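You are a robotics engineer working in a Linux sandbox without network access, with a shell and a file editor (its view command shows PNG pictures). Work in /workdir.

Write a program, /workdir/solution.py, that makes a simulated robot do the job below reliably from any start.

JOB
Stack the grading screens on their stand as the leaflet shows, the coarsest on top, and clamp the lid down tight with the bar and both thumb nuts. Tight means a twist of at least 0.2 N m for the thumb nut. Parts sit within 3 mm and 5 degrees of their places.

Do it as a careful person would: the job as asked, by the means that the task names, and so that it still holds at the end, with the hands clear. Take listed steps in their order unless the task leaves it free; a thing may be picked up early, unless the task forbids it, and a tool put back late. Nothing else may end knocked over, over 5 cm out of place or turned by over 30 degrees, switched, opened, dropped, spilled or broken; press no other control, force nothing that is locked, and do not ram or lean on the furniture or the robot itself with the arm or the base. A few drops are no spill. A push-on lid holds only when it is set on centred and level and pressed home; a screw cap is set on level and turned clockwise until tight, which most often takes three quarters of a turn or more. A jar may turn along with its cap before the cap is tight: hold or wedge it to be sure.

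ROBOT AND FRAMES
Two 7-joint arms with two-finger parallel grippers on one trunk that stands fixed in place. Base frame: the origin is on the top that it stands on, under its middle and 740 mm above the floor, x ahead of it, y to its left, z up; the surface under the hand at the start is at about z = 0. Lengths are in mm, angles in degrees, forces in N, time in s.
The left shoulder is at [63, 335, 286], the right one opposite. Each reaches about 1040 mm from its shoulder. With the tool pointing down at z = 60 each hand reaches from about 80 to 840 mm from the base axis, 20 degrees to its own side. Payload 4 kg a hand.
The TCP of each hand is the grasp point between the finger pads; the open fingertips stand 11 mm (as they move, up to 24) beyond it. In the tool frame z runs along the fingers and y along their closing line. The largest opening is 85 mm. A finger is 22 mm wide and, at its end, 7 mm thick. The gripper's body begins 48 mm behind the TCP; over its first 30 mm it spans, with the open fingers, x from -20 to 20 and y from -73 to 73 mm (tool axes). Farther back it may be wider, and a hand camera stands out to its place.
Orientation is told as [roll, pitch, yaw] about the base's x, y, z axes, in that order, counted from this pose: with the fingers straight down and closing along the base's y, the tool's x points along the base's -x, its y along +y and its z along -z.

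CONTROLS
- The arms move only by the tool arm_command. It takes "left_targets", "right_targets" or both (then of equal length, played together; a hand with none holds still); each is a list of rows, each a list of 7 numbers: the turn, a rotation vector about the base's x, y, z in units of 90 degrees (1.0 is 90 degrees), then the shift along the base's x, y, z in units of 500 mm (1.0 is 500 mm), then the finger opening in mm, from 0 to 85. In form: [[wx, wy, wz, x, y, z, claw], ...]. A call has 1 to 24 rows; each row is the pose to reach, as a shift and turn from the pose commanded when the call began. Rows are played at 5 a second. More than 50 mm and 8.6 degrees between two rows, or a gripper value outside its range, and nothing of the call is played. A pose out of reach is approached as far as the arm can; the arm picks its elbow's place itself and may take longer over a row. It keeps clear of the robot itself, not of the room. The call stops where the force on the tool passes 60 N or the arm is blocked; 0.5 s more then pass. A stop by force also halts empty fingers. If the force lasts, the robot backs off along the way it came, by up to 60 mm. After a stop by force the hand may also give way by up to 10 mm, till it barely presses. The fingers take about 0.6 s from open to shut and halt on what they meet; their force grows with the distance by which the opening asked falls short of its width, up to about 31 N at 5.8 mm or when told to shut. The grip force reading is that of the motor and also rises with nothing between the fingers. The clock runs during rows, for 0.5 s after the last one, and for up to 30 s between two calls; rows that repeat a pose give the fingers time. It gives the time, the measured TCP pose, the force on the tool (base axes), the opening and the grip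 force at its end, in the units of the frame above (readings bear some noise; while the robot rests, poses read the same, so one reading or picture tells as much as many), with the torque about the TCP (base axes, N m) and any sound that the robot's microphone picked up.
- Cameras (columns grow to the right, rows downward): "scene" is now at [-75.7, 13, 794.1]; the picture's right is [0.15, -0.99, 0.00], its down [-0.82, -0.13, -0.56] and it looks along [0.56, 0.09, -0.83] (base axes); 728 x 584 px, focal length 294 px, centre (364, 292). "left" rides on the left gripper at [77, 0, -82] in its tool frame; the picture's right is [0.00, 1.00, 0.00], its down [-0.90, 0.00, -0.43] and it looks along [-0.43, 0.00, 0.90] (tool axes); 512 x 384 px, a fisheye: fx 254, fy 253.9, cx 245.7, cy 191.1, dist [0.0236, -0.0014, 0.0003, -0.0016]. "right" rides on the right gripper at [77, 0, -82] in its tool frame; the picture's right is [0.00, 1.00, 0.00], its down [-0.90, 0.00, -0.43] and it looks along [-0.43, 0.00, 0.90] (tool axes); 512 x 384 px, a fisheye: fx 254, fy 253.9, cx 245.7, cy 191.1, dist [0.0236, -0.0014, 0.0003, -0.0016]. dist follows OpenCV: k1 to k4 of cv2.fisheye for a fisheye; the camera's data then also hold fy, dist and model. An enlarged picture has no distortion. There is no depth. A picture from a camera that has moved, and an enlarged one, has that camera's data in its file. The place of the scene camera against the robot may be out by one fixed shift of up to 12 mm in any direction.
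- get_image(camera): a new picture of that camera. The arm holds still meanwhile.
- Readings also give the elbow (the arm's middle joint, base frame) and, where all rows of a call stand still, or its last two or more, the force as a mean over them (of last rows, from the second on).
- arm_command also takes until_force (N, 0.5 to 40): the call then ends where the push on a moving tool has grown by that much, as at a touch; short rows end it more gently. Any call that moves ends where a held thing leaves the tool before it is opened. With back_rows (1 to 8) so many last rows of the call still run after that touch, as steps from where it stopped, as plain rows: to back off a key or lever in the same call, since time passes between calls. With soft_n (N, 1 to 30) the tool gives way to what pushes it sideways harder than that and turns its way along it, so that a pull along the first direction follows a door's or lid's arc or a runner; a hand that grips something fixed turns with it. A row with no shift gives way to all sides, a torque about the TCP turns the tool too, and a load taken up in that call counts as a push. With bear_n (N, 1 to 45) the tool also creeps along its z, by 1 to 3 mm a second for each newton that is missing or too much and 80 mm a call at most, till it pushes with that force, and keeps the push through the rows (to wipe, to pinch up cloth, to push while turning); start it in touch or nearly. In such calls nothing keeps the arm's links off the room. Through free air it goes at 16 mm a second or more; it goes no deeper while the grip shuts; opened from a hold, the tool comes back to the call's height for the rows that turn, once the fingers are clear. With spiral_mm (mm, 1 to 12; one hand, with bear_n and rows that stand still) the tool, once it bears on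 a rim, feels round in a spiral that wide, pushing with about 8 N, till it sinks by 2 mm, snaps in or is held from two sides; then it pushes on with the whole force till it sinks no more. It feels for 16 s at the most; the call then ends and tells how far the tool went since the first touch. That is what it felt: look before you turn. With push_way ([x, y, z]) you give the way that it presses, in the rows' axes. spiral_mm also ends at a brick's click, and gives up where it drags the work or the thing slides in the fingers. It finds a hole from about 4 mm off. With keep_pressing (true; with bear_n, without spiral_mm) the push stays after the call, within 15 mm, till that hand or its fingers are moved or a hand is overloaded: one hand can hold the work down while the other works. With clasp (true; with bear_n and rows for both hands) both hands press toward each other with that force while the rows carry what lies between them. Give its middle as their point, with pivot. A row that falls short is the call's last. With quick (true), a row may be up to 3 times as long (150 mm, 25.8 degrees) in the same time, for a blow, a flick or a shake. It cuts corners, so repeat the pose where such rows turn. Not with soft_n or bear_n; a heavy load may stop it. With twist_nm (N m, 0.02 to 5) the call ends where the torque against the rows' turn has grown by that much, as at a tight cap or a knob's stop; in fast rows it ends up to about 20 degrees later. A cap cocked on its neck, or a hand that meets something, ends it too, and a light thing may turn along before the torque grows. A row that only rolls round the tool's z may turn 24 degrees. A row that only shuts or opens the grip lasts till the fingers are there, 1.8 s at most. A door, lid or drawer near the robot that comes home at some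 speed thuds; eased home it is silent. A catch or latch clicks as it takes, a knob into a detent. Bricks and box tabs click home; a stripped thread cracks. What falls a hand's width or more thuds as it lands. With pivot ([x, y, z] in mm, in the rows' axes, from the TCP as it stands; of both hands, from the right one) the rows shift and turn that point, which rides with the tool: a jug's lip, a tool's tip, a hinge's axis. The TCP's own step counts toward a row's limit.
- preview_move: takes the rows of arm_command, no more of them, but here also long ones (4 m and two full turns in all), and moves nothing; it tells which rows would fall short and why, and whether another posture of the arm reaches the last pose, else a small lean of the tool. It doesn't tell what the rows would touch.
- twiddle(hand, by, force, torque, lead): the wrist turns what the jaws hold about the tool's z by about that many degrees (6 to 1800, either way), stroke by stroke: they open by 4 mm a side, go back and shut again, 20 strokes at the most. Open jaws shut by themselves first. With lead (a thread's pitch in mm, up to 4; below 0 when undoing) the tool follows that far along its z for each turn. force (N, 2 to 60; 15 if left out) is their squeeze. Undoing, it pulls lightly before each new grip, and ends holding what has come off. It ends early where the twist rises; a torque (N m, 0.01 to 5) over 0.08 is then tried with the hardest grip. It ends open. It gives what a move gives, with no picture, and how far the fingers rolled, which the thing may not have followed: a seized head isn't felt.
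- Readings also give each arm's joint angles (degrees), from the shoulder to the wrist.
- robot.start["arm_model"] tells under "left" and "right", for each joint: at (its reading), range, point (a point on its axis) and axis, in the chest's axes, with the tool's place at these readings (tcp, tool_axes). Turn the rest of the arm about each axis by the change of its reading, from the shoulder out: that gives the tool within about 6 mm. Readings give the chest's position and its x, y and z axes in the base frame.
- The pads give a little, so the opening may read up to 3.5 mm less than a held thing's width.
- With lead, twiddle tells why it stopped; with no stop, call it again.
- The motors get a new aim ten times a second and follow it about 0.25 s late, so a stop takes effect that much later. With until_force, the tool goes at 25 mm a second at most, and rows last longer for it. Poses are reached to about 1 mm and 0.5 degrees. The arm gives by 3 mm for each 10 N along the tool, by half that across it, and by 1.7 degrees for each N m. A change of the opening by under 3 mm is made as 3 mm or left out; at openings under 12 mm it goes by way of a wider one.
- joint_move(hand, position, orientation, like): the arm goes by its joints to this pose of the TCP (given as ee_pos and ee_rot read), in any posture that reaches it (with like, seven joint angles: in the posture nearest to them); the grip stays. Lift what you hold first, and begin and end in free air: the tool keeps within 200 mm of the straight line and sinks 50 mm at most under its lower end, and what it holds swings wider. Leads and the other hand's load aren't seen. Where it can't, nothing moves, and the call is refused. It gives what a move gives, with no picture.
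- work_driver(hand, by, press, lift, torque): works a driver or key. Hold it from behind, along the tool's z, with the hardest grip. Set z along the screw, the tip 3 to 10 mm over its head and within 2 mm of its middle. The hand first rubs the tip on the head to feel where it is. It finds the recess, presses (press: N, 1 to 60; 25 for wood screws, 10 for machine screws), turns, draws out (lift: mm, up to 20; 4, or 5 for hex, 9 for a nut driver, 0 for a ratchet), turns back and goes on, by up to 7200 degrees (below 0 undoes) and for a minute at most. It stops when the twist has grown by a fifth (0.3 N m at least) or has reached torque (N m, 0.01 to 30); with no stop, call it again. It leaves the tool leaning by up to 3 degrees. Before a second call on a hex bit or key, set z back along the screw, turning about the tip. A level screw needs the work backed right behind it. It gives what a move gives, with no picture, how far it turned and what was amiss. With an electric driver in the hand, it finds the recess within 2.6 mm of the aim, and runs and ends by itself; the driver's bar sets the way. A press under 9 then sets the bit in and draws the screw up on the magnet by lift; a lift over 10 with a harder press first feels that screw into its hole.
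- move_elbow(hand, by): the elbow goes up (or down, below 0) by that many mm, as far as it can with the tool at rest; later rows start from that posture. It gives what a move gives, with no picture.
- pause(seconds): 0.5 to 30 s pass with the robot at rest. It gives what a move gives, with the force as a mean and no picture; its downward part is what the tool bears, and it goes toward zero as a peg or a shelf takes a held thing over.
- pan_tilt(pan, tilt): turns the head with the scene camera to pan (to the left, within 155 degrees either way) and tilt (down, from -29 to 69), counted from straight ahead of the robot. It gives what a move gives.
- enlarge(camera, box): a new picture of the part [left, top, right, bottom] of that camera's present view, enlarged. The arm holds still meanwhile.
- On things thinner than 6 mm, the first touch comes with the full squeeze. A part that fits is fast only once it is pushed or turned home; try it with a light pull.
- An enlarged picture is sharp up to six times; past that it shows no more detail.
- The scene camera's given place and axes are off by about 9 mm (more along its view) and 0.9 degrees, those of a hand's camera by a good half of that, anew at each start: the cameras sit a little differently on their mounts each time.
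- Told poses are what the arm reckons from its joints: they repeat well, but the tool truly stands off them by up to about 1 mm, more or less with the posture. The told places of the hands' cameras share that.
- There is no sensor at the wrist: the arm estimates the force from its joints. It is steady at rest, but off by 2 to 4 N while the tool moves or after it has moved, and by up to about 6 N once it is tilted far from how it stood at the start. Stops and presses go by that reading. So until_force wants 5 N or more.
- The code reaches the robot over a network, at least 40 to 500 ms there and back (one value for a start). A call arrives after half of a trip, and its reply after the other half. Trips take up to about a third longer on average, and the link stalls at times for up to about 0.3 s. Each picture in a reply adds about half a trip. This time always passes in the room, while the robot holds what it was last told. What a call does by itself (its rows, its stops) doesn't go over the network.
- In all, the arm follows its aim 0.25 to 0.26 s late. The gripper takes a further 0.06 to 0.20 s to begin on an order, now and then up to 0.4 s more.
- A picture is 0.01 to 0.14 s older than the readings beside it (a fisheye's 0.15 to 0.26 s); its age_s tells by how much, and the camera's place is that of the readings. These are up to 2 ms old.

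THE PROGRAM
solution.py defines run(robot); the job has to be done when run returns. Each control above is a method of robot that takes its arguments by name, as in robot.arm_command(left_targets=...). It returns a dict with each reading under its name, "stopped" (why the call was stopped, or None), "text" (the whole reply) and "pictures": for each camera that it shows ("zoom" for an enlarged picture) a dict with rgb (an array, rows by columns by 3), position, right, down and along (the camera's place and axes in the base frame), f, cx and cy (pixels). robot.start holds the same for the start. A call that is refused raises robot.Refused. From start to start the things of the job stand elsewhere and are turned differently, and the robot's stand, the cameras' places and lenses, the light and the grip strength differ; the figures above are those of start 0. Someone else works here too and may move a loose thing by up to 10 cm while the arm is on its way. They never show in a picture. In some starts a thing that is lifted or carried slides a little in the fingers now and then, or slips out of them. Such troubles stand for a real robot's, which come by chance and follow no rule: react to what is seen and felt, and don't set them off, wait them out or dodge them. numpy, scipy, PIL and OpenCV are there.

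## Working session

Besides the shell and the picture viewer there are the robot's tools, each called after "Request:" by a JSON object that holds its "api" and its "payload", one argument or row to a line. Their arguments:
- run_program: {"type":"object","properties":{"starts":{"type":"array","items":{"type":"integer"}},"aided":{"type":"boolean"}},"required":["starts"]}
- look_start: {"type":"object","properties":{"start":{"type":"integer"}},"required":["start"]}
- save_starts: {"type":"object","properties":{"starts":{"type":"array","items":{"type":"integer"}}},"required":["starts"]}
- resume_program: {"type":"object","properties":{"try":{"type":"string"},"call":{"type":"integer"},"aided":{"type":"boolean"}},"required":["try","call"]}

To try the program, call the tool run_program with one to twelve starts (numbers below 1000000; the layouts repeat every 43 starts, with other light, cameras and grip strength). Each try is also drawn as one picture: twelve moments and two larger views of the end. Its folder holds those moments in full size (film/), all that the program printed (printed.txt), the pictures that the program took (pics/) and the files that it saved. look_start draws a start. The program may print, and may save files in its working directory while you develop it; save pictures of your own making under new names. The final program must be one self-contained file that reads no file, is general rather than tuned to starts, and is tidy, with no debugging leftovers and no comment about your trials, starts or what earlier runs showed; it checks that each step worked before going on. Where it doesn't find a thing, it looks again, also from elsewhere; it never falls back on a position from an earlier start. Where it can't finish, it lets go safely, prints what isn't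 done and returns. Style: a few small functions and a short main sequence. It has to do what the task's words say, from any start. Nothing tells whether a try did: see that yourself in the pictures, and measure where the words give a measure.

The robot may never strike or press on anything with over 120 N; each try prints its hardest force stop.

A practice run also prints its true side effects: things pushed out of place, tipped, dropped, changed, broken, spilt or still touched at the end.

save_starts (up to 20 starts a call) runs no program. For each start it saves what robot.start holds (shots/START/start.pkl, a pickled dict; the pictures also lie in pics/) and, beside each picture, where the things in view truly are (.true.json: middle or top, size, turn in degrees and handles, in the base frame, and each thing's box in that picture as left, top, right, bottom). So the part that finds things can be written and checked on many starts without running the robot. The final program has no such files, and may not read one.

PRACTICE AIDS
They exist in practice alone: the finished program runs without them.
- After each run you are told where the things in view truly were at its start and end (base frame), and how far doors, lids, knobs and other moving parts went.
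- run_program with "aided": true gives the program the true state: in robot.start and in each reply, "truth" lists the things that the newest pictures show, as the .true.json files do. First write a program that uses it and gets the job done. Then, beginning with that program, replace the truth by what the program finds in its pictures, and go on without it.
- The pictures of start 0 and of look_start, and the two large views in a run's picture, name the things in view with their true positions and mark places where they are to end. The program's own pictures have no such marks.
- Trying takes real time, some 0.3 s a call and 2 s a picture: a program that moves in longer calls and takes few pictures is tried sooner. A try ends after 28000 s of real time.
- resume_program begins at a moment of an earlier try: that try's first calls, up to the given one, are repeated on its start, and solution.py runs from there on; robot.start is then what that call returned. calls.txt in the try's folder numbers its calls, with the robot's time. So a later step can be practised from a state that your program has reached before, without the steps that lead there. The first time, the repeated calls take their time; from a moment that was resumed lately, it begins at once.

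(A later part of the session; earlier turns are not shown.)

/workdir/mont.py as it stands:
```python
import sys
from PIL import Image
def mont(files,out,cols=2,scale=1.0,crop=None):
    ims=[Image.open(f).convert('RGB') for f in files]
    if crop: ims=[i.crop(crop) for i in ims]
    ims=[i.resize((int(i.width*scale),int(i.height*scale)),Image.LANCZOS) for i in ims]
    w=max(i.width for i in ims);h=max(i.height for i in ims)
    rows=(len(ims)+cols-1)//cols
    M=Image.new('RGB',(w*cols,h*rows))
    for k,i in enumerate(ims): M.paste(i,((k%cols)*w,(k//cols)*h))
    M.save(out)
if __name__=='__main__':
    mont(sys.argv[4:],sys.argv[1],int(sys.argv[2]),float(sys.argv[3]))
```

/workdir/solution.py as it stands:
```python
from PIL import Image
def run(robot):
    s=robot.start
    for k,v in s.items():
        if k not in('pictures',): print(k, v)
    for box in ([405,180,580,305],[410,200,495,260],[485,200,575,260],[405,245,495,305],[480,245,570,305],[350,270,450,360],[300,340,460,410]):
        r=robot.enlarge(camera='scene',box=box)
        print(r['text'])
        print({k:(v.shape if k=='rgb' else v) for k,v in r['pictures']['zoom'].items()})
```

View /tmp/m1.png

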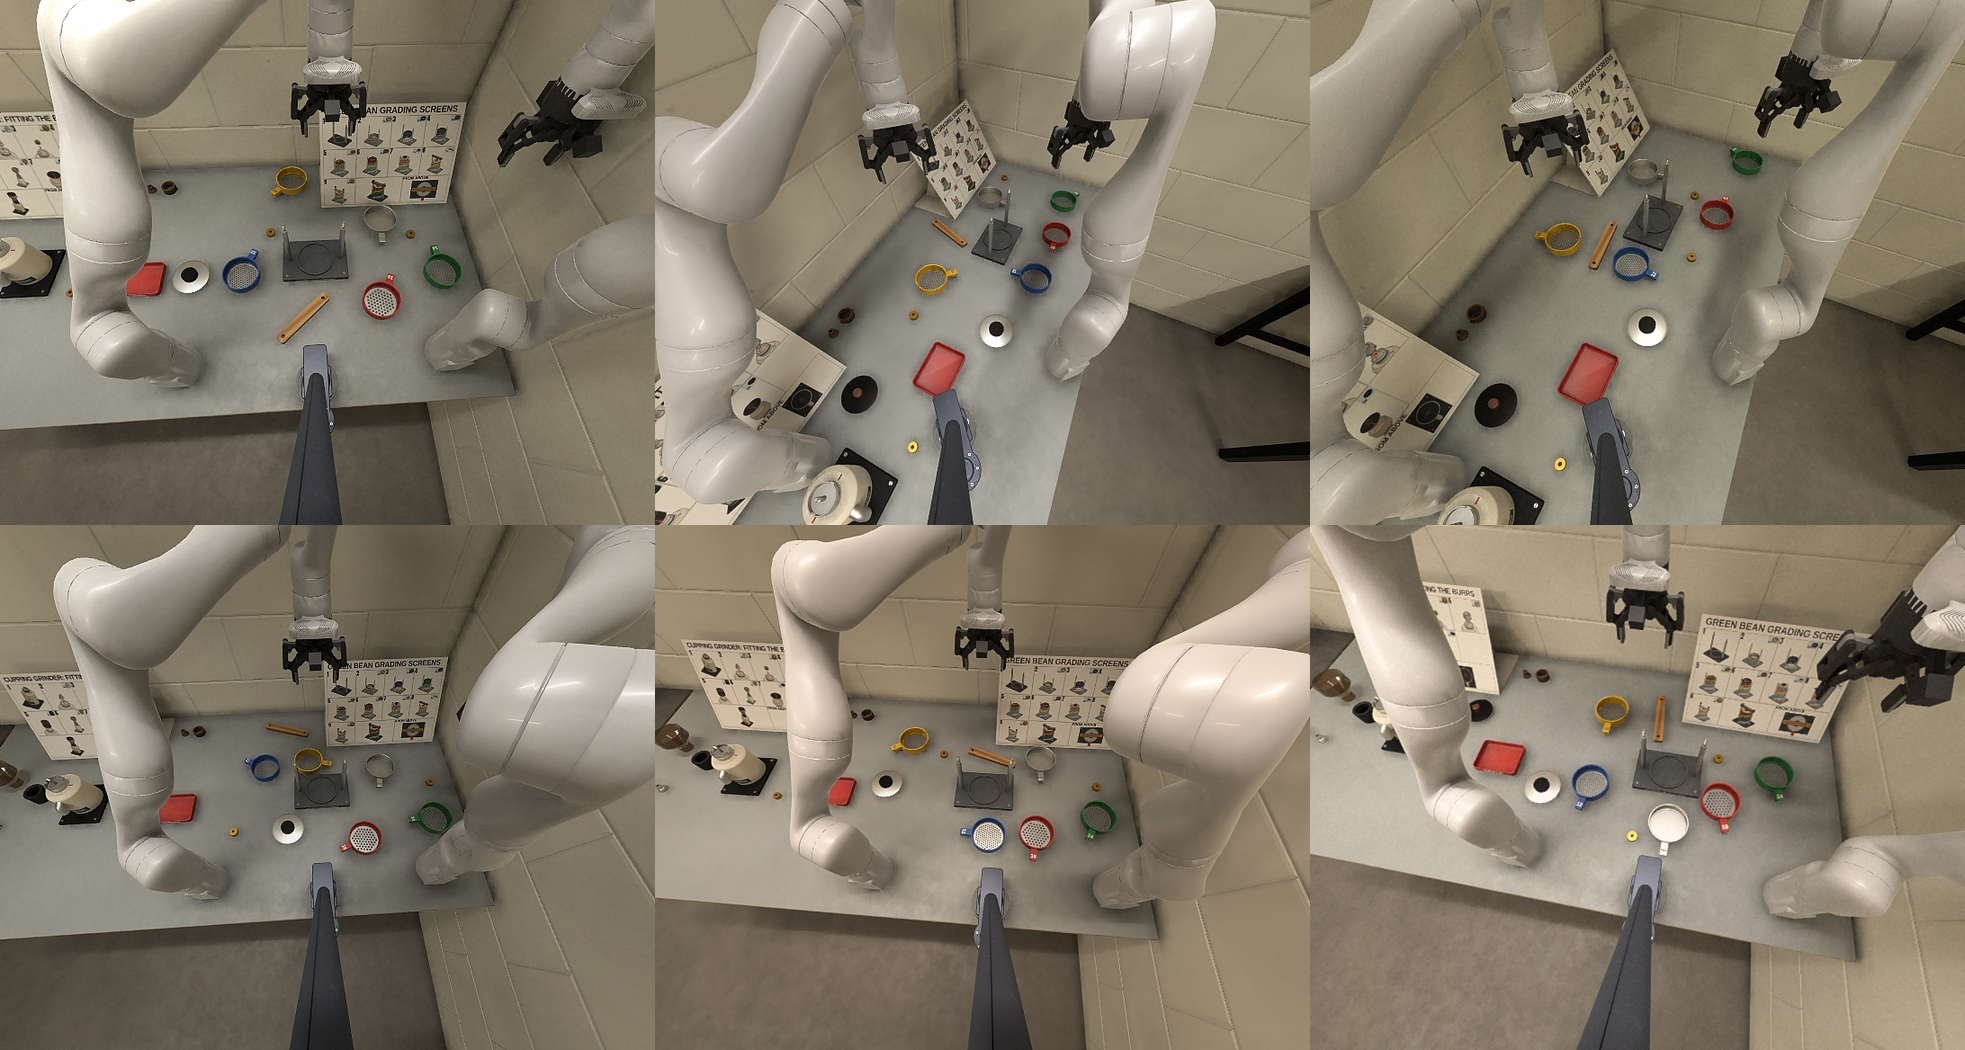

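View /tmp/m2.png

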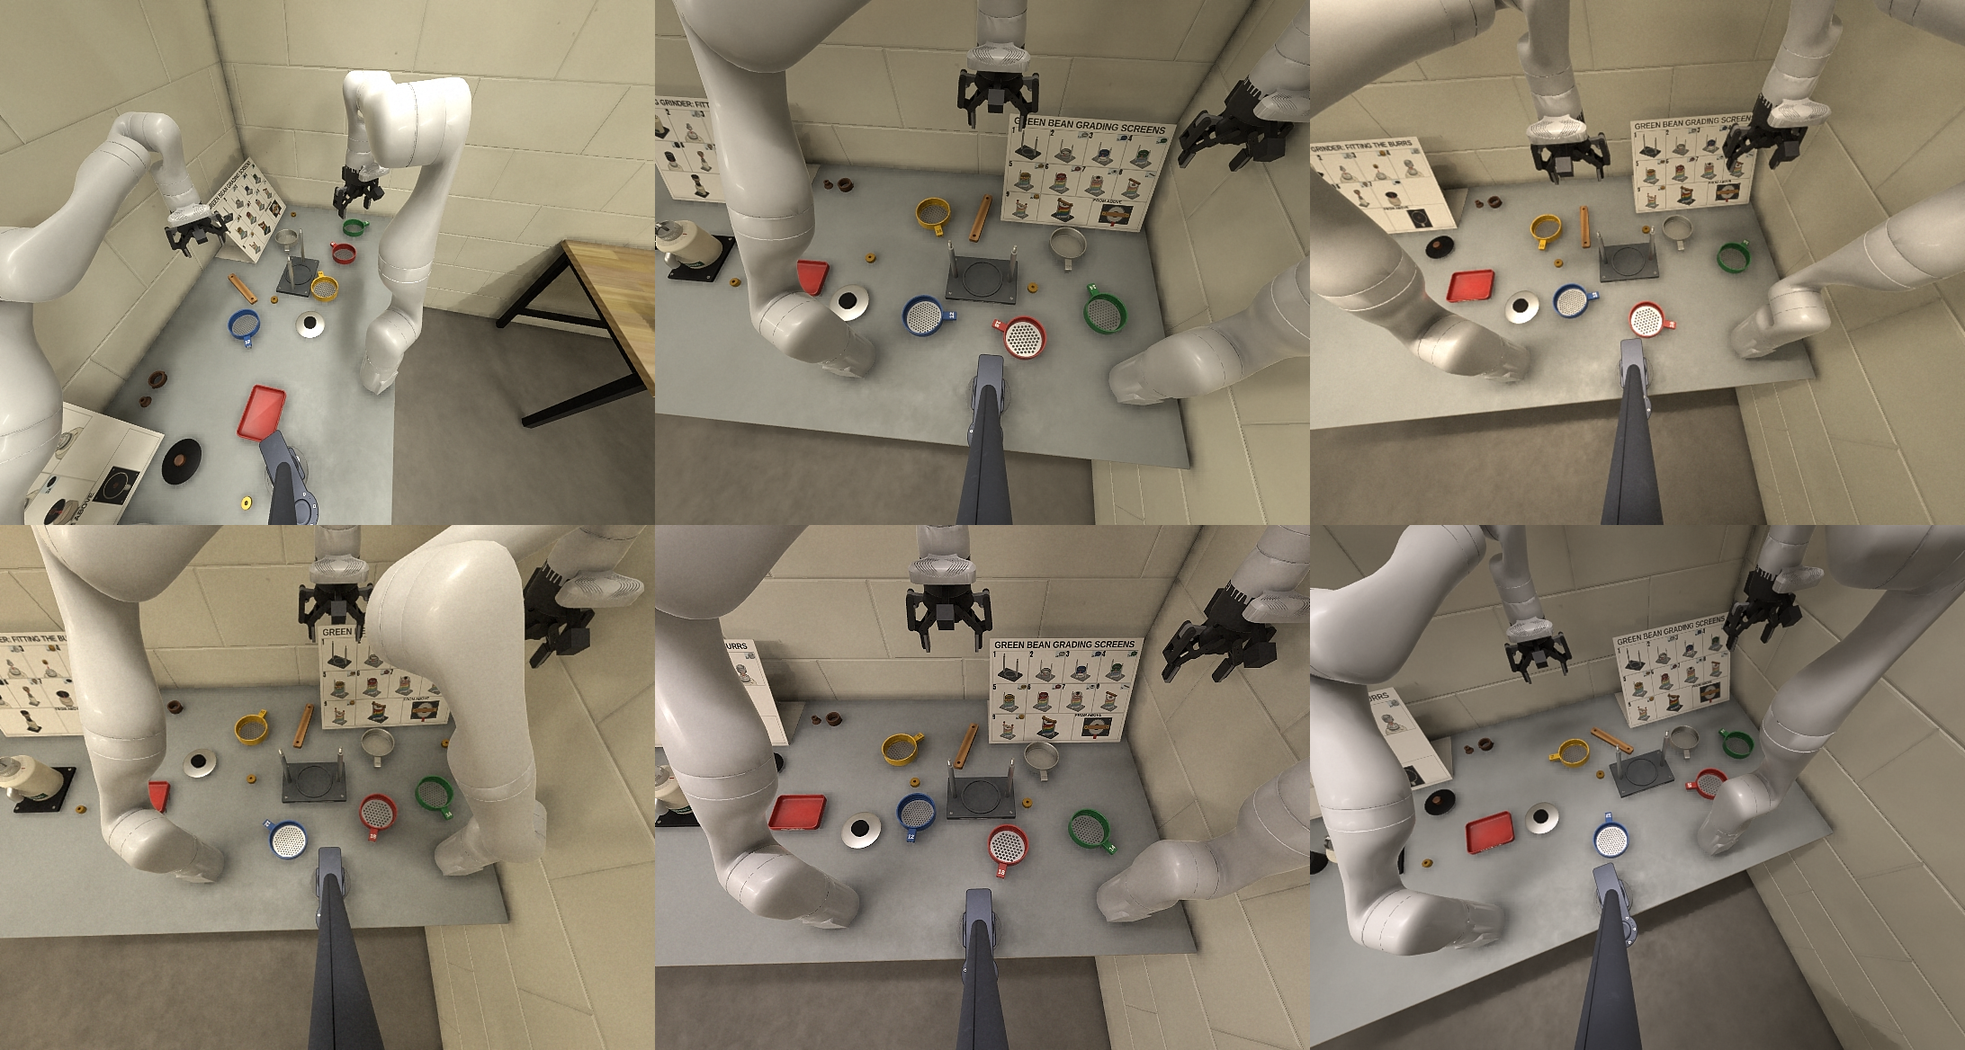

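```bash
cd /workdir; mkdir -p dev; cat > dev/base.py <<'E'
import numpy as np, cv2, pickle, time
from scipy.spatial.transform import Rotation as Rot
R0=np.diag([-1.,1,-1])
def rmat(rpy): return Rot.from_euler('xyz',rpy,degrees=True).as_matrix()
class Arm:
    def __init__(s,robot,side): s.r=robot; s.side=side; s.last=robot.start; s.claw=min(85,robot.start[side+'_gripper_width'])
    def g(s,k): return np.array(s.last[s.side+'_'+k],float)
    @property
    def pos(s): return s.g('ee_pos')
    @property
    def rot(s): return s.g('ee_rot')
    def cmd(s,rows,**kw):
        s.last=s.r.arm_command(**{s.side+'_targets':[[float(x) for x in r] for r in rows]},**kw); return s.last
    def go(s,pos,rpy=None,claw=None,step=45,turn=None,hold=0,**kw):
        if claw is not None: s.claw=claw
        d=np.array(pos,float)-s.pos
        w=np.zeros(3) if rpy is None else Rot.from_matrix(rmat(rpy)@rmat(s.rot).T).as_rotvec(degrees=True)
        if turn is not None: w=np.array([0,0,turn])
        n=int(max(1,np.ceil(np.linalg.norm(d)/step),np.ceil(np.linalg.norm(w)/8)))
        k=0
        while k<n:
            m=min(24-hold,n-k)
            rows=[[*(w*(i+1)/n/90),*(d*(i+1)/n/500),s.claw] for i in range(m)]
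            rows+=rows[-1:]*hold
            s.cmd(rows,**kw); k+=m
            if s.last['stopped']: print('STOP',s.last['stopped']); break
        return s.last
    def show(s,tag=''):
        print(tag,'t',s.last['time'],s.pos,s.rot,'F',s.g('force'),'T',s.g('torque'),'w',s.g('gripper_width'),s.g('gripper_force'),'q',s.g('joint angles'),s.last['stopped'])
E
cat > dev/e1.py <<'E'
def run(robot):
    L=Arm(robot,'left'); R=Arm(robot,'right')
    def snap(a,box=None):
        a.show()
        r=robot.get_image(camera=a.side) if box is None else robot.enlarge(camera=a.side,box=box)
    r=L.go([480,130,250],[0,0,0]); print(r['text'], r['pictures'].keys())
    L.go([480,130,80],[0,0,0]); snap(L)
    L.go([420,140,80],[0,0,0]);
    L.go([330,230,120],[0,0,0]); L.go([354,248,40],[0,0,0]); snap(L); snap(L,[166,110,326,270])
    L.go([354,248,150],[0,0,0]); L.go([264,337,150],[0,0,0]);L.go([264,337,70],[0,0,0]); snap(L)
    L.go([330,200,250],[0,0,0])
    L.go([340,0,280],[0,0,0]); snap(L)
    L.go([340,250,280],[0,0,0])
    R.go([420,-250,330],[0,0,0])
    R.go([500,-250,260],[0,-35,0]); snap(R); 
    snap(R,[100,40,250,160]); snap(R,[240,40,390,160]); snap(R,[100,130,250,250]); snap(R,[240,130,390,250])
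E
cat dev/base.py dev/e1.py > solution.py
```

```text
(no output)
```

Request:
{"api": "run_program", "payload": {
  "starts": [0]
}}

```text
start 0: the program ran to its end; ended at 28 s after 23 calls; force stops 0; side effects: none; picture: runs/003_start0/film.png
truly, at the start (base frame, mm): catch pan middle [454.0, -210.0, 16.0], turned -90.0 degrees; blue grading screen middle [175.0, 154.0, 16.0], turned -38.0 degrees; green grading screen middle [230.0, -327.0, 16.0], turned 34.0 degrees; yellow grading screen middle [484.0, 148.0, 16.0], turned 12.0 degrees; red grading screen middle [196.0, -110.0, 16.0], turned 151.0 degrees; screen lid middle [244.0, 337.0, 12.0], turned -163.0 degrees; clamp bar middle [479.0, -45.0, 7.0], turned 92.0 degrees; thumb nut middle [354.0, 248.0, 7.0], turned 69.0 degrees; thumb nut middle [442.0, -401.0, 7.0], turned 24.0 degrees; grading leaflet middle [640.0, -250.0, 133.0], turned -90.0 degrees
truly, at the end (base frame, mm): catch pan middle [454.0, -210.0, 16.0], turned -90.0 degrees; blue grading screen middle [175.0, 154.0, 16.0], turned -38.0 degrees; green grading screen middle [230.0, -327.0, 16.0], turned 34.0 degrees; yellow grading screen middle [484.0, 148.0, 16.0], turned 12.0 degrees; red grading screen middle [196.0, -110.0, 16.0], turned 151.0 degrees; screen lid middle [244.0, 337.0, 12.0], turned -163.0 degrees; clamp bar middle [479.0, -45.0, 7.0], turned 92.0 degrees; thumb nut middle [354.0, 248.0, 7.0], turned 69.0 degrees; thumb nut middle [442.0, -401.0, 7.0], turned 24.0 degrees; grading leaflet middle [640.0, -250.0, 133.0], turned -90.0 degrees; scrap tray middle [306.0, 490.0, 11.0], turned -90.0 degrees
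time: 1.7
left_ee_pos: [479.8, 131.0, 250.2]
left_ee_rot: [-0.1, -0.1, 0.0]
left_force: [0.4, -0.4, 0.7]
left_torque: [0.01, -0.06, 0.03]
left_gripper_width: 85.1
left_gripper_force: 0.0
left_joint angles: [11.2, 25.5, -21.1, 86.3, 9.5, 69.8, 146.3]
left_elbow: [237.0, 300.9, 666.0]
right_ee_pos: [275.6, -367.3, 365.1]
right_ee_rot: [0.0, 0.0, 0.0]
right_force: [0.1, 0.0, -0.2]
right_torque: [0.01, 0.02, -0.02]
right_gripper_width: 85.1
right_gripper_force: 0.0
right_joint angles: [-82.9, -22.3, -44.5, 105.7, -15.4, 90.6, -139.5]
right_elbow: [33.1, -168.0, 672.9]
left joints allow a turn about the tool's z of: [80.0, -360.0]
chest position: [0.0, -0.0, 285.8]
chest axes: [[1.0, 0.0001, 0.0], [-0.0001, 1.0, 0.0], [0.0, 0.0, 1.0]]
head pan, tilt: [8.8, 55.7] dict_keys([])
 t 3.4 [480.3 129.4  79.5] [ 0.   0.  -0.1] F [-0.9  0.1 -0.3] T [-0.03 -0.19  0.1 ] w 85.1 0.2 q [ 14.4  38.6 -16.8 100.   15.2  43.6 141.3] None
 t 8.1 [353.7 248.3  38.8] [-0.3  0.2  0. ] F [-0.4 -1.6  0.5] T [ 0.2  -0.13  0.1 ] w 85.1 0.0 q [  5.   31.4 -13.2 132.1  21.   18.5 143.7] None
 t 8.1 [353.7 248.3  38.8] [-0.3  0.2  0. ] F [-0.4 -1.6  0.5] T [ 0.2  -0.13  0.1 ] w 85.1 0.0 q [  5.   31.4 -13.2 132.1  21.   18.5 143.7] None
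 t 15.1 [264.  337.5  93.2] [-0.1  0.2 -0.1] F [0.3 0.4 1.2] T [-0.08  0.08  0.07] w 85.1 0.1 q [-43.5  20.2 -50.5 145.   36.1  26.6 141.7] None
 t 19.4 [339.5  -0.9 279.3] [-0.2  0.   0. ] F [0.1 0.6 1.8] T [-0.17  0.11 -0.03] w 85.1 0.1 q [ 12.2  29.1 -58.6  88.   25.1  77.  106.8] None
 t 25.8 [ 499.5 -250.1  260.6] [  0.5 -35.1  -0.2] F [-0.5 -0.2  0.2] T [ 0.02  0.24 -0.12] w 85.1 0.1 q [ -95.9  -29.1  -82.9  123.   -60.6   36.8 -132.3] None
 t 25.8 [ 499.5 -250.1  260.6] [  0.5 -35.1  -0.2] F [-0.5 -0.2  0.2] T [ 0.02  0.24 -0.12] w 85.1 0.1 q [ -95.9  -29.1  -82.9  123.   -60.6   36.8 -132.3] None
 t 25.8 [ 499.5 -250.1  260.6] [  0.5 -35.1  -0.2] F [-0.5 -0.2  0.2] T [ 0.02  0.24 -0.12] w 85.1 0.1 q [ -95.9  -29.1  -82.9  123.   -60.6   36.8 -132.3] None
 t 25.8 [ 499.5 -250.1  260.6] [  0.5 -35.1  -0.2] F [-0.5 -0.2  0.2] T [ 0.02  0.24 -0.12] w 85.1 0.1 q [ -95.9  -29.1  -82.9  123.   -60.6   36.8 -132.3] None
 t 25.8 [ 499.5 -250.1  260.6] [  0.5 -35.1  -0.2] F [-0.5 -0.2  0.2] T [ 0.02  0.24 -0.12] w 85.1 0.1 q [ -95.9  -29.1  -82.9  123.   -60.6   36.8 -132.3] None
```

```bash
cd /workdir; ls runs/003_start0/pics; cat runs/003_start0/calls.txt | cut -c1-200 | head; cd runs/003_start0/pics; python3 /workdir/mont.py /tmp/m1.png 3 1.25 $(ls *.png | tail -n +4 | head -6);  python3 /workdir/mont.py /tmp/m2.png 2 1.5 $(ls *.png | tail -4)
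```

```text
000_left.json
000_left.png
000_right.json
000_right.png
000_scene.json
000_scene.png
003_left.json
003_left.png
008_left.json
008_left.png
009_zoom.json
009_zoom.png
014_left.json
014_left.png
018_left.json
018_left.png
023_right.json
023_right.png
024_zoom.json
024_zoom.png
025_zoom.json
025_zoom.png
026_zoom.json
026_zoom.png
027_zoom.json
027_zoom.png
1 1.7 s arm_command
2 3.4 s arm_command
3 3.7 s get_image
4 5.1 s arm_command
5 6.8 s arm_command
6 8.1 s arm_command
7 8.4 s get_image
8 8.9 s enlarge
9 10.6 s arm_command
10 13.0 s arm_command
```

View /tmp/m1.png

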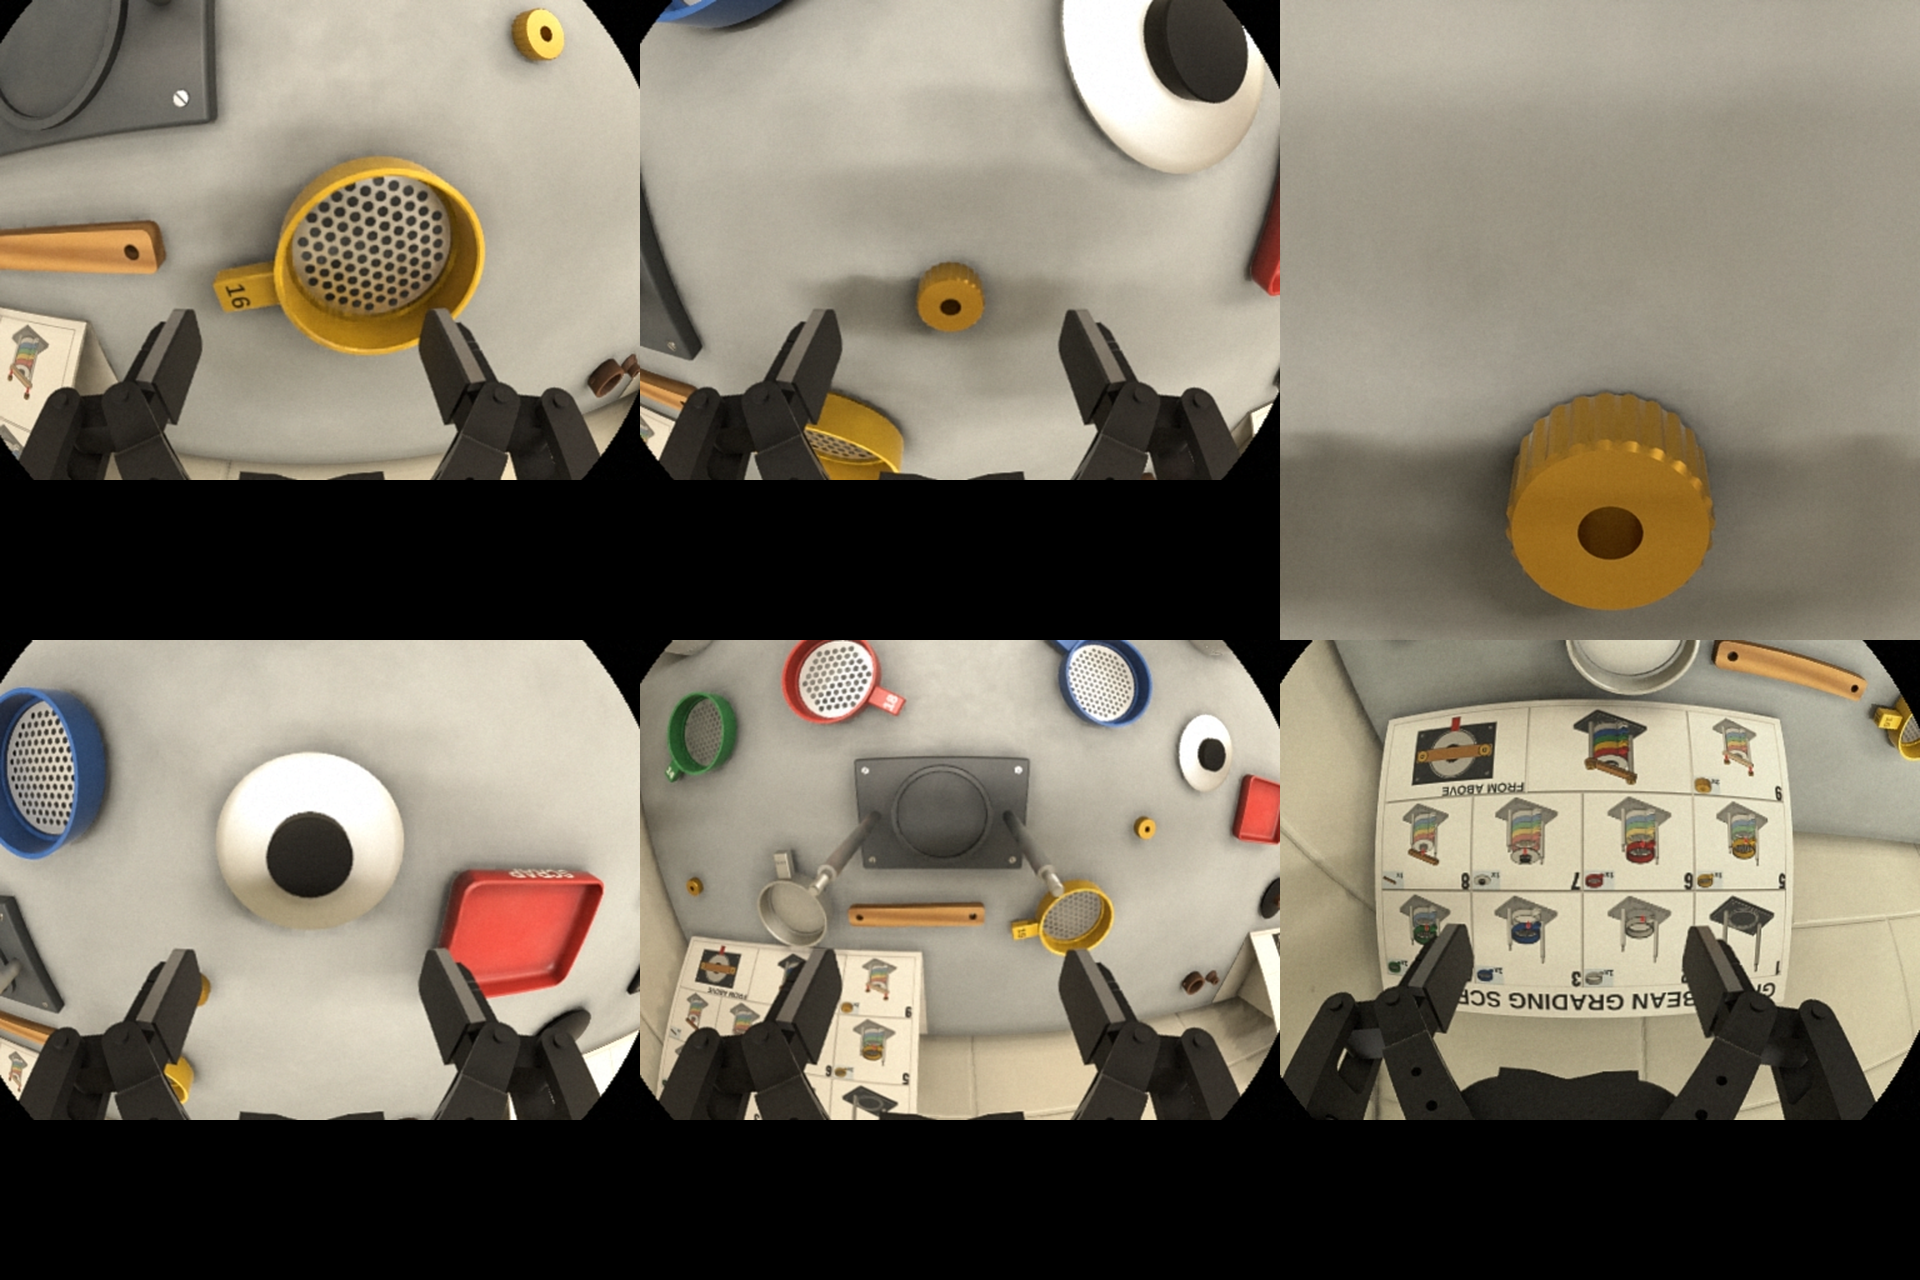

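View /tmp/m2.png

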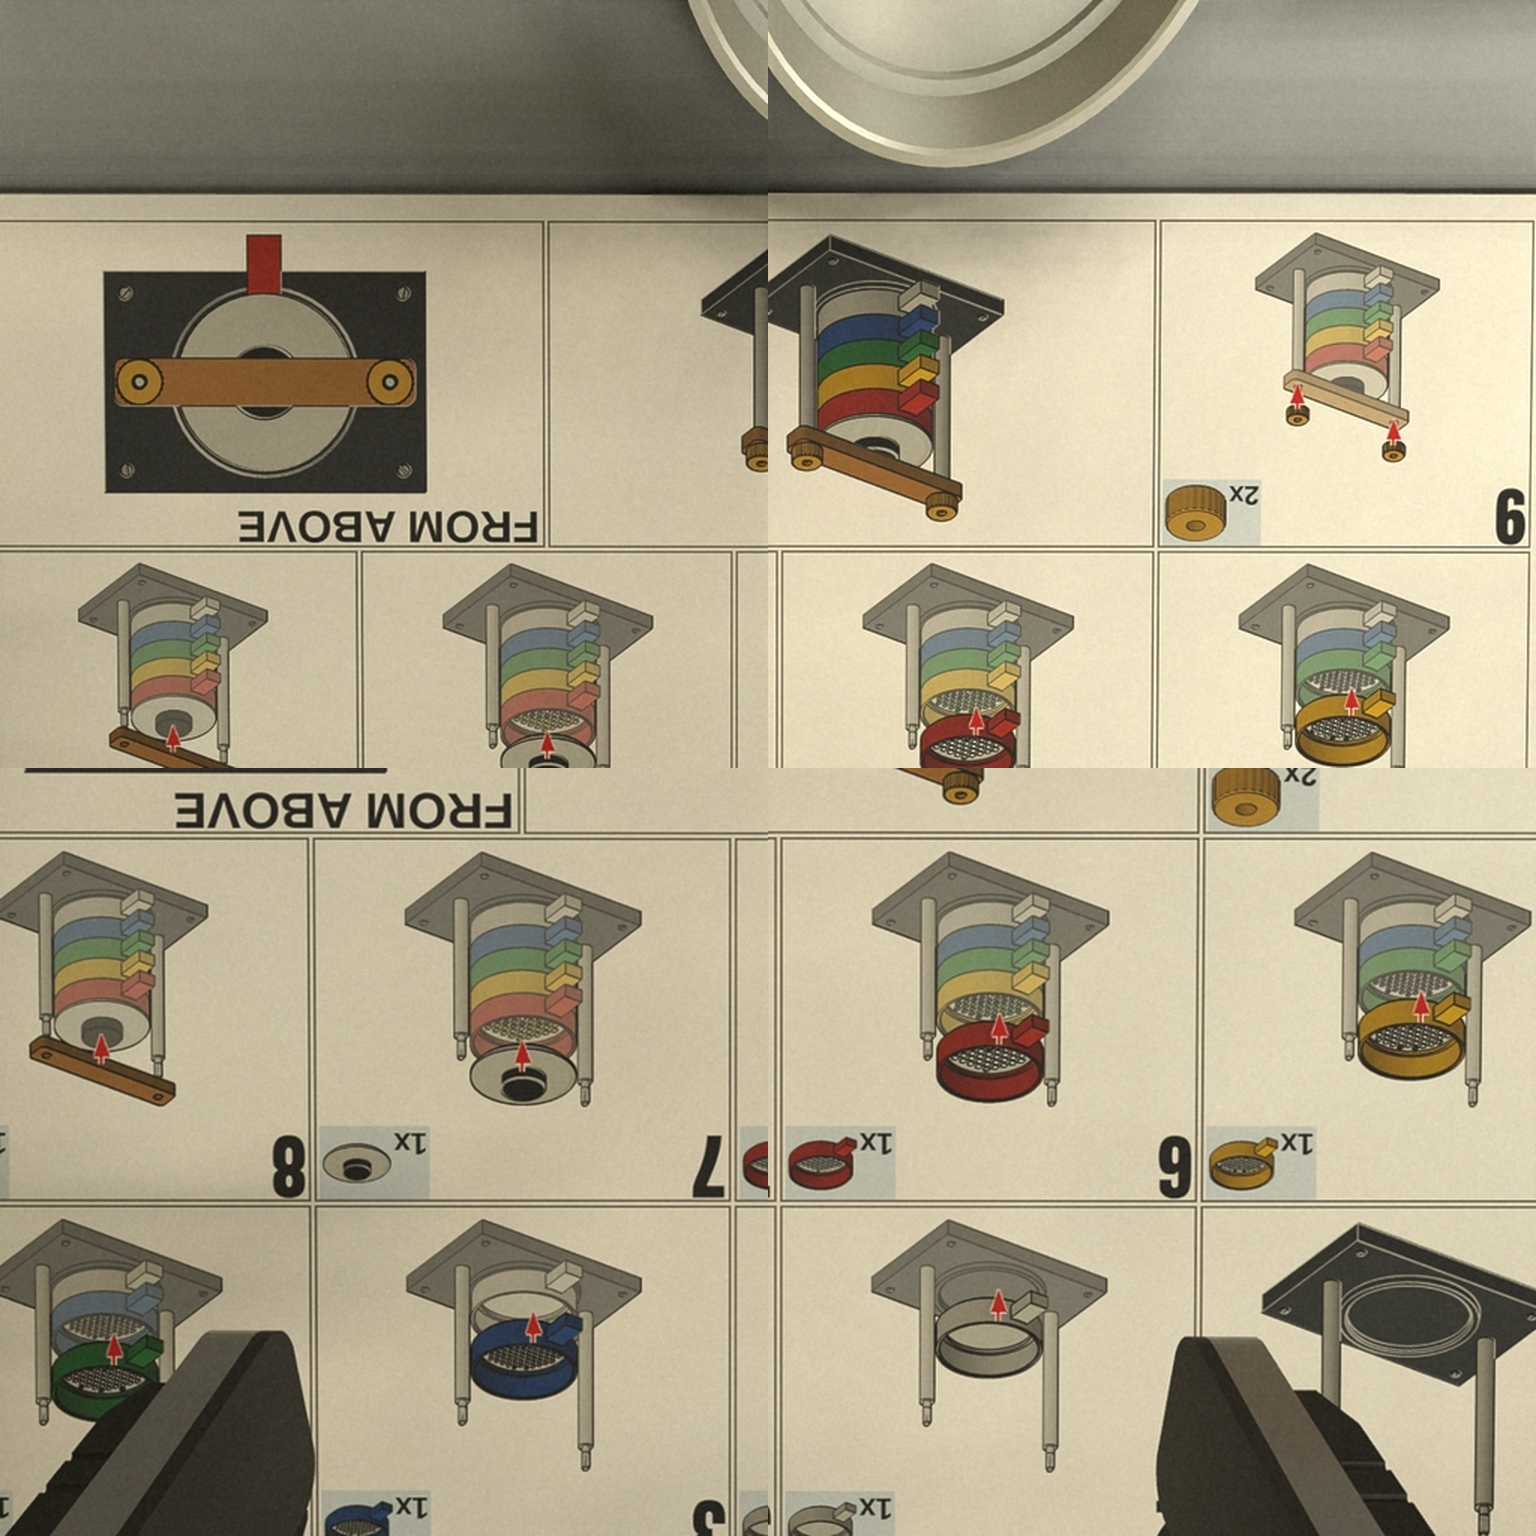

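```bash
cd /workdir; cat > dev/e2.py <<'E'
def run(robot):
    L=Arm(robot,'left'); R=Arm(robot,'right')
    def snap(a,box=None):
        a.show()
        r=robot.get_image(camera=a.side) if box is None else robot.enlarge(camera=a.side,box=box)
    for p,y,turn in (([340,0,280],0,None),([340,-10,280],-90,-90),([340,-10,280],-180,-90),([340,-10,280],-270,-90),([340,100,260],0,270),([260,-10,260],0,None),([420,-10,260],0,None)):
        L.go(p,[0,0,y],turn=turn); L.go(p,[0,0,y]); snap(L)
    L.go([400,140,260],[0,0,0])
    d=np.array([np.cos(np.radians(-78)),np.sin(np.radians(-78)),0])
    c=np.array([484,148,0])-17.5*d
    g=c+71*d
    L.go(g+[0,0,260],[0,0,-78],claw=45)
    L.go(g+[0,0,100],[0,0,-78]); snap(L)
    L.go(g+[0,0,30],[0,0,-78]); snap(L)
    L.go(g+[0,0,30],[0,0,-78],claw=0,hold=3); snap(L)
    L.go(g+[0,0,120],[0,0,-78]); snap(L)
    print(robot.pause(seconds=1)['text'])
    L.go([400,150,260],[0,0,-78]); snap(L)
    R.go([330,-250,330],[0,0,0])
    R.go([330,-200,280],[0,0,90],turn=90)
    R.go([330,-130,220],[0,-65,90]); snap(R)
    snap(R,[146,91,346,291])
    R.go([380,-50,200],[0,-65,90]) if 0 else None
    L.go([400,150,260],[0,0,0]); snap(L);  snap(R); snap(R,[186,141,306,261])
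E
cat dev/base.py dev/e2.py > solution.py
```

```text
(no output)
```

Request:
{"api": "run_program", "payload": {
  "starts": [0]
}}

```text
start 0: the program ran to its end; ended at 64 s after 44 calls; force stops 0; side effects: screen is still touched; picture: runs/004_start0/film.png
truly, at the start (base frame, mm): catch pan middle [454.0, -210.0, 16.0], turned -90.0 degrees; blue grading screen middle [175.0, 154.0, 16.0], turned -38.0 degrees; green grading screen middle [230.0, -327.0, 16.0], turned 34.0 degrees; yellow grading screen middle [484.0, 148.0, 16.0], turned 12.0 degrees; red grading screen middle [196.0, -110.0, 16.0], turned 151.0 degrees; screen lid middle [244.0, 337.0, 12.0], turned -163.0 degrees; clamp bar middle [479.0, -45.0, 7.0], turned 92.0 degrees; thumb nut middle [354.0, 248.0, 7.0], turned 69.0 degrees; thumb nut middle [442.0, -401.0, 7.0], turned 24.0 degrees; grading leaflet middle [640.0, -250.0, 133.0], turned -90.0 degrees
truly, at the end (base frame, mm): catch pan middle [454.0, -210.0, 16.0], turned -90.0 degrees; blue grading screen middle [175.0, 154.0, 16.0], turned -38.0 degrees; green grading screen middle [230.0, -327.0, 16.0], turned 34.0 degrees; yellow grading screen middle [347.0, 150.0, 246.0], turned 90.0 degrees; red grading screen middle [196.0, -110.0, 16.0], turned 151.0 degrees; screen lid middle [244.0, 337.0, 12.0], turned -163.0 degrees; clamp bar middle [479.0, -45.0, 7.0], turned 92.0 degrees; thumb nut middle [354.0, 248.0, 7.0], turned 69.0 degrees; thumb nut middle [442.0, -401.0, 7.0], turned 24.0 degrees; grading leaflet middle [640.0, -250.0, 133.0], turned -90.0 degrees; scrap tray middle [306.0, 490.0, 11.0], turned -90.0 degrees
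   76.8] None
 t 34.2 [419.7 -10.3 259.8] [-0.1 -0.4 -0.2] F [-0.6  0.4  0.6] T [-0.01 -0.06  0.05] w 85.1 0.0 q [  6.8  51.3 -82.8  78.   51.1  91.8  97.3] None
 t 41.1 [497.2  95.4 100.3] [  0.    0.5 -78.2] F [0.7 0.1 0. ] T [-0.03  0.06  0.17] w 45.2 0.0 q [  -7.9   82.1 -100.1   91.1   81.7  100.4  173.6] None
 t 42.8 [495.4  96.   30.1] [ -0.5   0.  -78.2] F [ 0.1 -0.5  0.1] T [0.04 0.09 0.06] w 45.2 0.0 q [ -9.   88.5 -95.6  94.2  87.6  95.4 172.7] None
 t 45.0 [494.8  95.8  30.8] [  0.2   0.  -78.1] F [-0.2  0.  -0.4] T [-0.03  0.21  0.03] w 19.9 30.7 q [ -9.   88.2 -95.5  94.9  88.   95.3 172. ] None
 t 46.9 [495.7  95.7 120.5] [  0.1  -0.5 -78.1] F [ 0.  -0.9  0.1] T [0.02 0.01 0.02] w 19.9 30.4 q [  -8.5   80.5 -101.8   91.1   80.2  100.9  173.5] None
time: 49.3
left_ee_pos: [495.5, 95.7, 119.9]
left_ee_rot: [0.1, -0.1, -78.1]
left_force: [-0.4, 0.0, 0.2]
left_mean force: [-0.38, -0.11, 0.34]
left_torque: [-0.14, -0.08, -0.01]
left_gripper_width: 19.9
left_gripper_force: 30.5
left_joint angles: [-8.2, 80.4, -101.5, 90.9, 80.1, 101.1, 173.4]
left_elbow: [468.1, 402.1, 362.0]
right_ee_pos: [275.5, -367.4, 365.1]
right_ee_rot: [0.0, 0.0, 0.0]
right_force: [0.3, -0.2, -0.2]
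right_mean force: [0.25, -0.12, -0.25]
right_torque: [0.03, 0.03, 0.0]
right_gripper_width: 85.1
right_gripper_force: 0.0
right_joint angles: [-82.9, -22.3, -44.5, 105.7, -15.4, 90.6, -139.5]
right_elbow: [33.1, -168.0, 672.9]
chest position: [0.0, -0.0, 285.8]
chest axes: [[1.0, 0.0, 0.0], [0.0, 1.0, 0.0], [0.0, 0.0, 1.0]]
head pan, tilt: [8.8, 55.7]
 t 50.9 [399.2 150.3 259.8] [  0.2   0.1 -77.8] F [ 0.5 -1.3  0.2] T [ 0.17  0.04 -0.01] w 19.9 30.7 q [ -16.5   63.5 -112.7   99.1   59.2  105.9  165.5] None
 t 58.9 [ 330.9 -130.4  220.4] [  0.3 -65.1  89.7] F [-0.6  3.  -1.9] T [-0.1  -0.37 -0.25] w 85.1 0.0 q [-162.7  -38.7 -126.6  135.3  -65.6  100.2   -3.4] None
 t 58.9 [ 330.9 -130.4  220.4] [  0.3 -65.1  89.7] F [-0.6  3.  -1.9] T [-0.1  -0.37 -0.25] w 85.1 0.0 q [-162.7  -38.7 -126.6  135.3  -65.6  100.2   -3.4] None
 t 62.8 [400.1 149.9 260.2] [0. 0. 0.] F [-0.2 -1.4 -0.8] T [ 0.27 -0.13  0.06] w 19.9 31.6 q [-22.   49.4 -97.5  98.6  48.8  90.1 100.6] None
 t 58.9 [ 330.9 -130.4  220.4] [  0.3 -65.1  89.7] F [-0.6  3.  -1.9] T [-0.1  -0.37 -0.25] w 85.1 0.0 q [-162.7  -38.7 -126.6  135.3  -65.6  100.2   -3.4] None
 t 58.9 [ 330.9 -130.4  220.4] [  0.3 -65.1  89.7] F [-0.6  3.  -1.9] T [-0.1  -0.37 -0.25] w 85.1 0.0 q [-162.7  -38.7 -126.6  135.3  -65.6  100.2   -3.4] None
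```

```bash
cd /workdir/runs/004_start0/pics; ls *.png
```

```text
000_left.png
000_right.png
000_scene.png
003_left.png
007_left.png
010_left.png
014_left.png
020_left.png
023_left.png
027_left.png
032_left.png
034_left.png
037_left.png
039_left.png
043_left.png
048_right.png
049_zoom.png
052_left.png
053_right.png
054_zoom.png
```

```bash
cd /workdir/runs/004_start0/pics; head -8 ../printed.txt; python3 /workdir/mont.py /tmp/m1.png 3 1.2 003_left.png 007_left.png 010_left.png 020_left.png 023_left.png 032_left.png 034_left.png 037_left.png 039_left.png; python3 /workdir/mont.py /tmp/m2.png 2 1.3 048_right.png 049_zoom.png 053_right.png 054_zoom.png
```

```text
 t 2.9 [340.2  -0.6 279.9] [0. 0. 0.] F [-1.2 -1.1  0.4] T [ 0.21 -0.18  0.05] w 85.1 0.2 q [ 32.4  20.5 -24.3  88.4   8.7  72.9 122.2] None
 t 7.8 [339.  -10.8 279.7] [  0.    0.1 -90. ] F [-0.5  0.3  1.4] T [ 0.   -0.07  0.06] w 85.1 0.1 q [  7.5  48.5 -90.2  86.2  48.5  92.8 175.2] None
 t 10.9 [337.1 -10.2 279.4] [ 1.000e-01  0.000e+00 -1.073e+02] F [-0.1 -0.7  0.6] T [0.22 0.07 0.09] w 85.1 0.1 q [  14.7   69.4 -118.1   86.8   68.5  117.4  175.3] None
 t 13.5 [335.8  -9.6 278.5] [   0.3   -0.4 -107.8] F [ 0.1 -0.5  0.4] T [0.17 0.07 0.09] w 85.1 0.1 q [  14.4   69.5 -118.4   87.6   68.5  117.   175.3] None
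 t 27.5 [339.6  99.9 260. ] [-0.3  0.1 -0.4] F [ 0.6 -0.8  0.6] T [0.02 0.18 0.01] w 85.1 0.1 q [-14.4  45.3 -97.1 102.6  44.9  85.9  90.9] None
 t 30.9 [259.9  -9.7 259.8] [-0.2  0.2  0.3] F [-0.7  0.3 -0.1] T [ 0.02 -0.01  0.04] w 85.1 0.0 q [  9.6  42.2 -87.9  97.2  42.3  83.   76.8] None
 t 34.2 [419.7 -10.3 259.8] [-0.1 -0.4 -0.2] F [-0.6  0.4  0.6] T [-0.01 -0.06  0.05] w 85.1 0.0 q [  6.8  51.3 -82.8  78.   51.1  91.8  97.3] None
 t 41.1 [497.2  95.4 100.3] [  0.    0.5 -78.2] F [0.7 0.1 0. ] T [-0.03  0.06  0.17] w 45.2 0.0 q [  -7.9   82.1 -100.1   91.1   81.7  100.4  173.6] None
```

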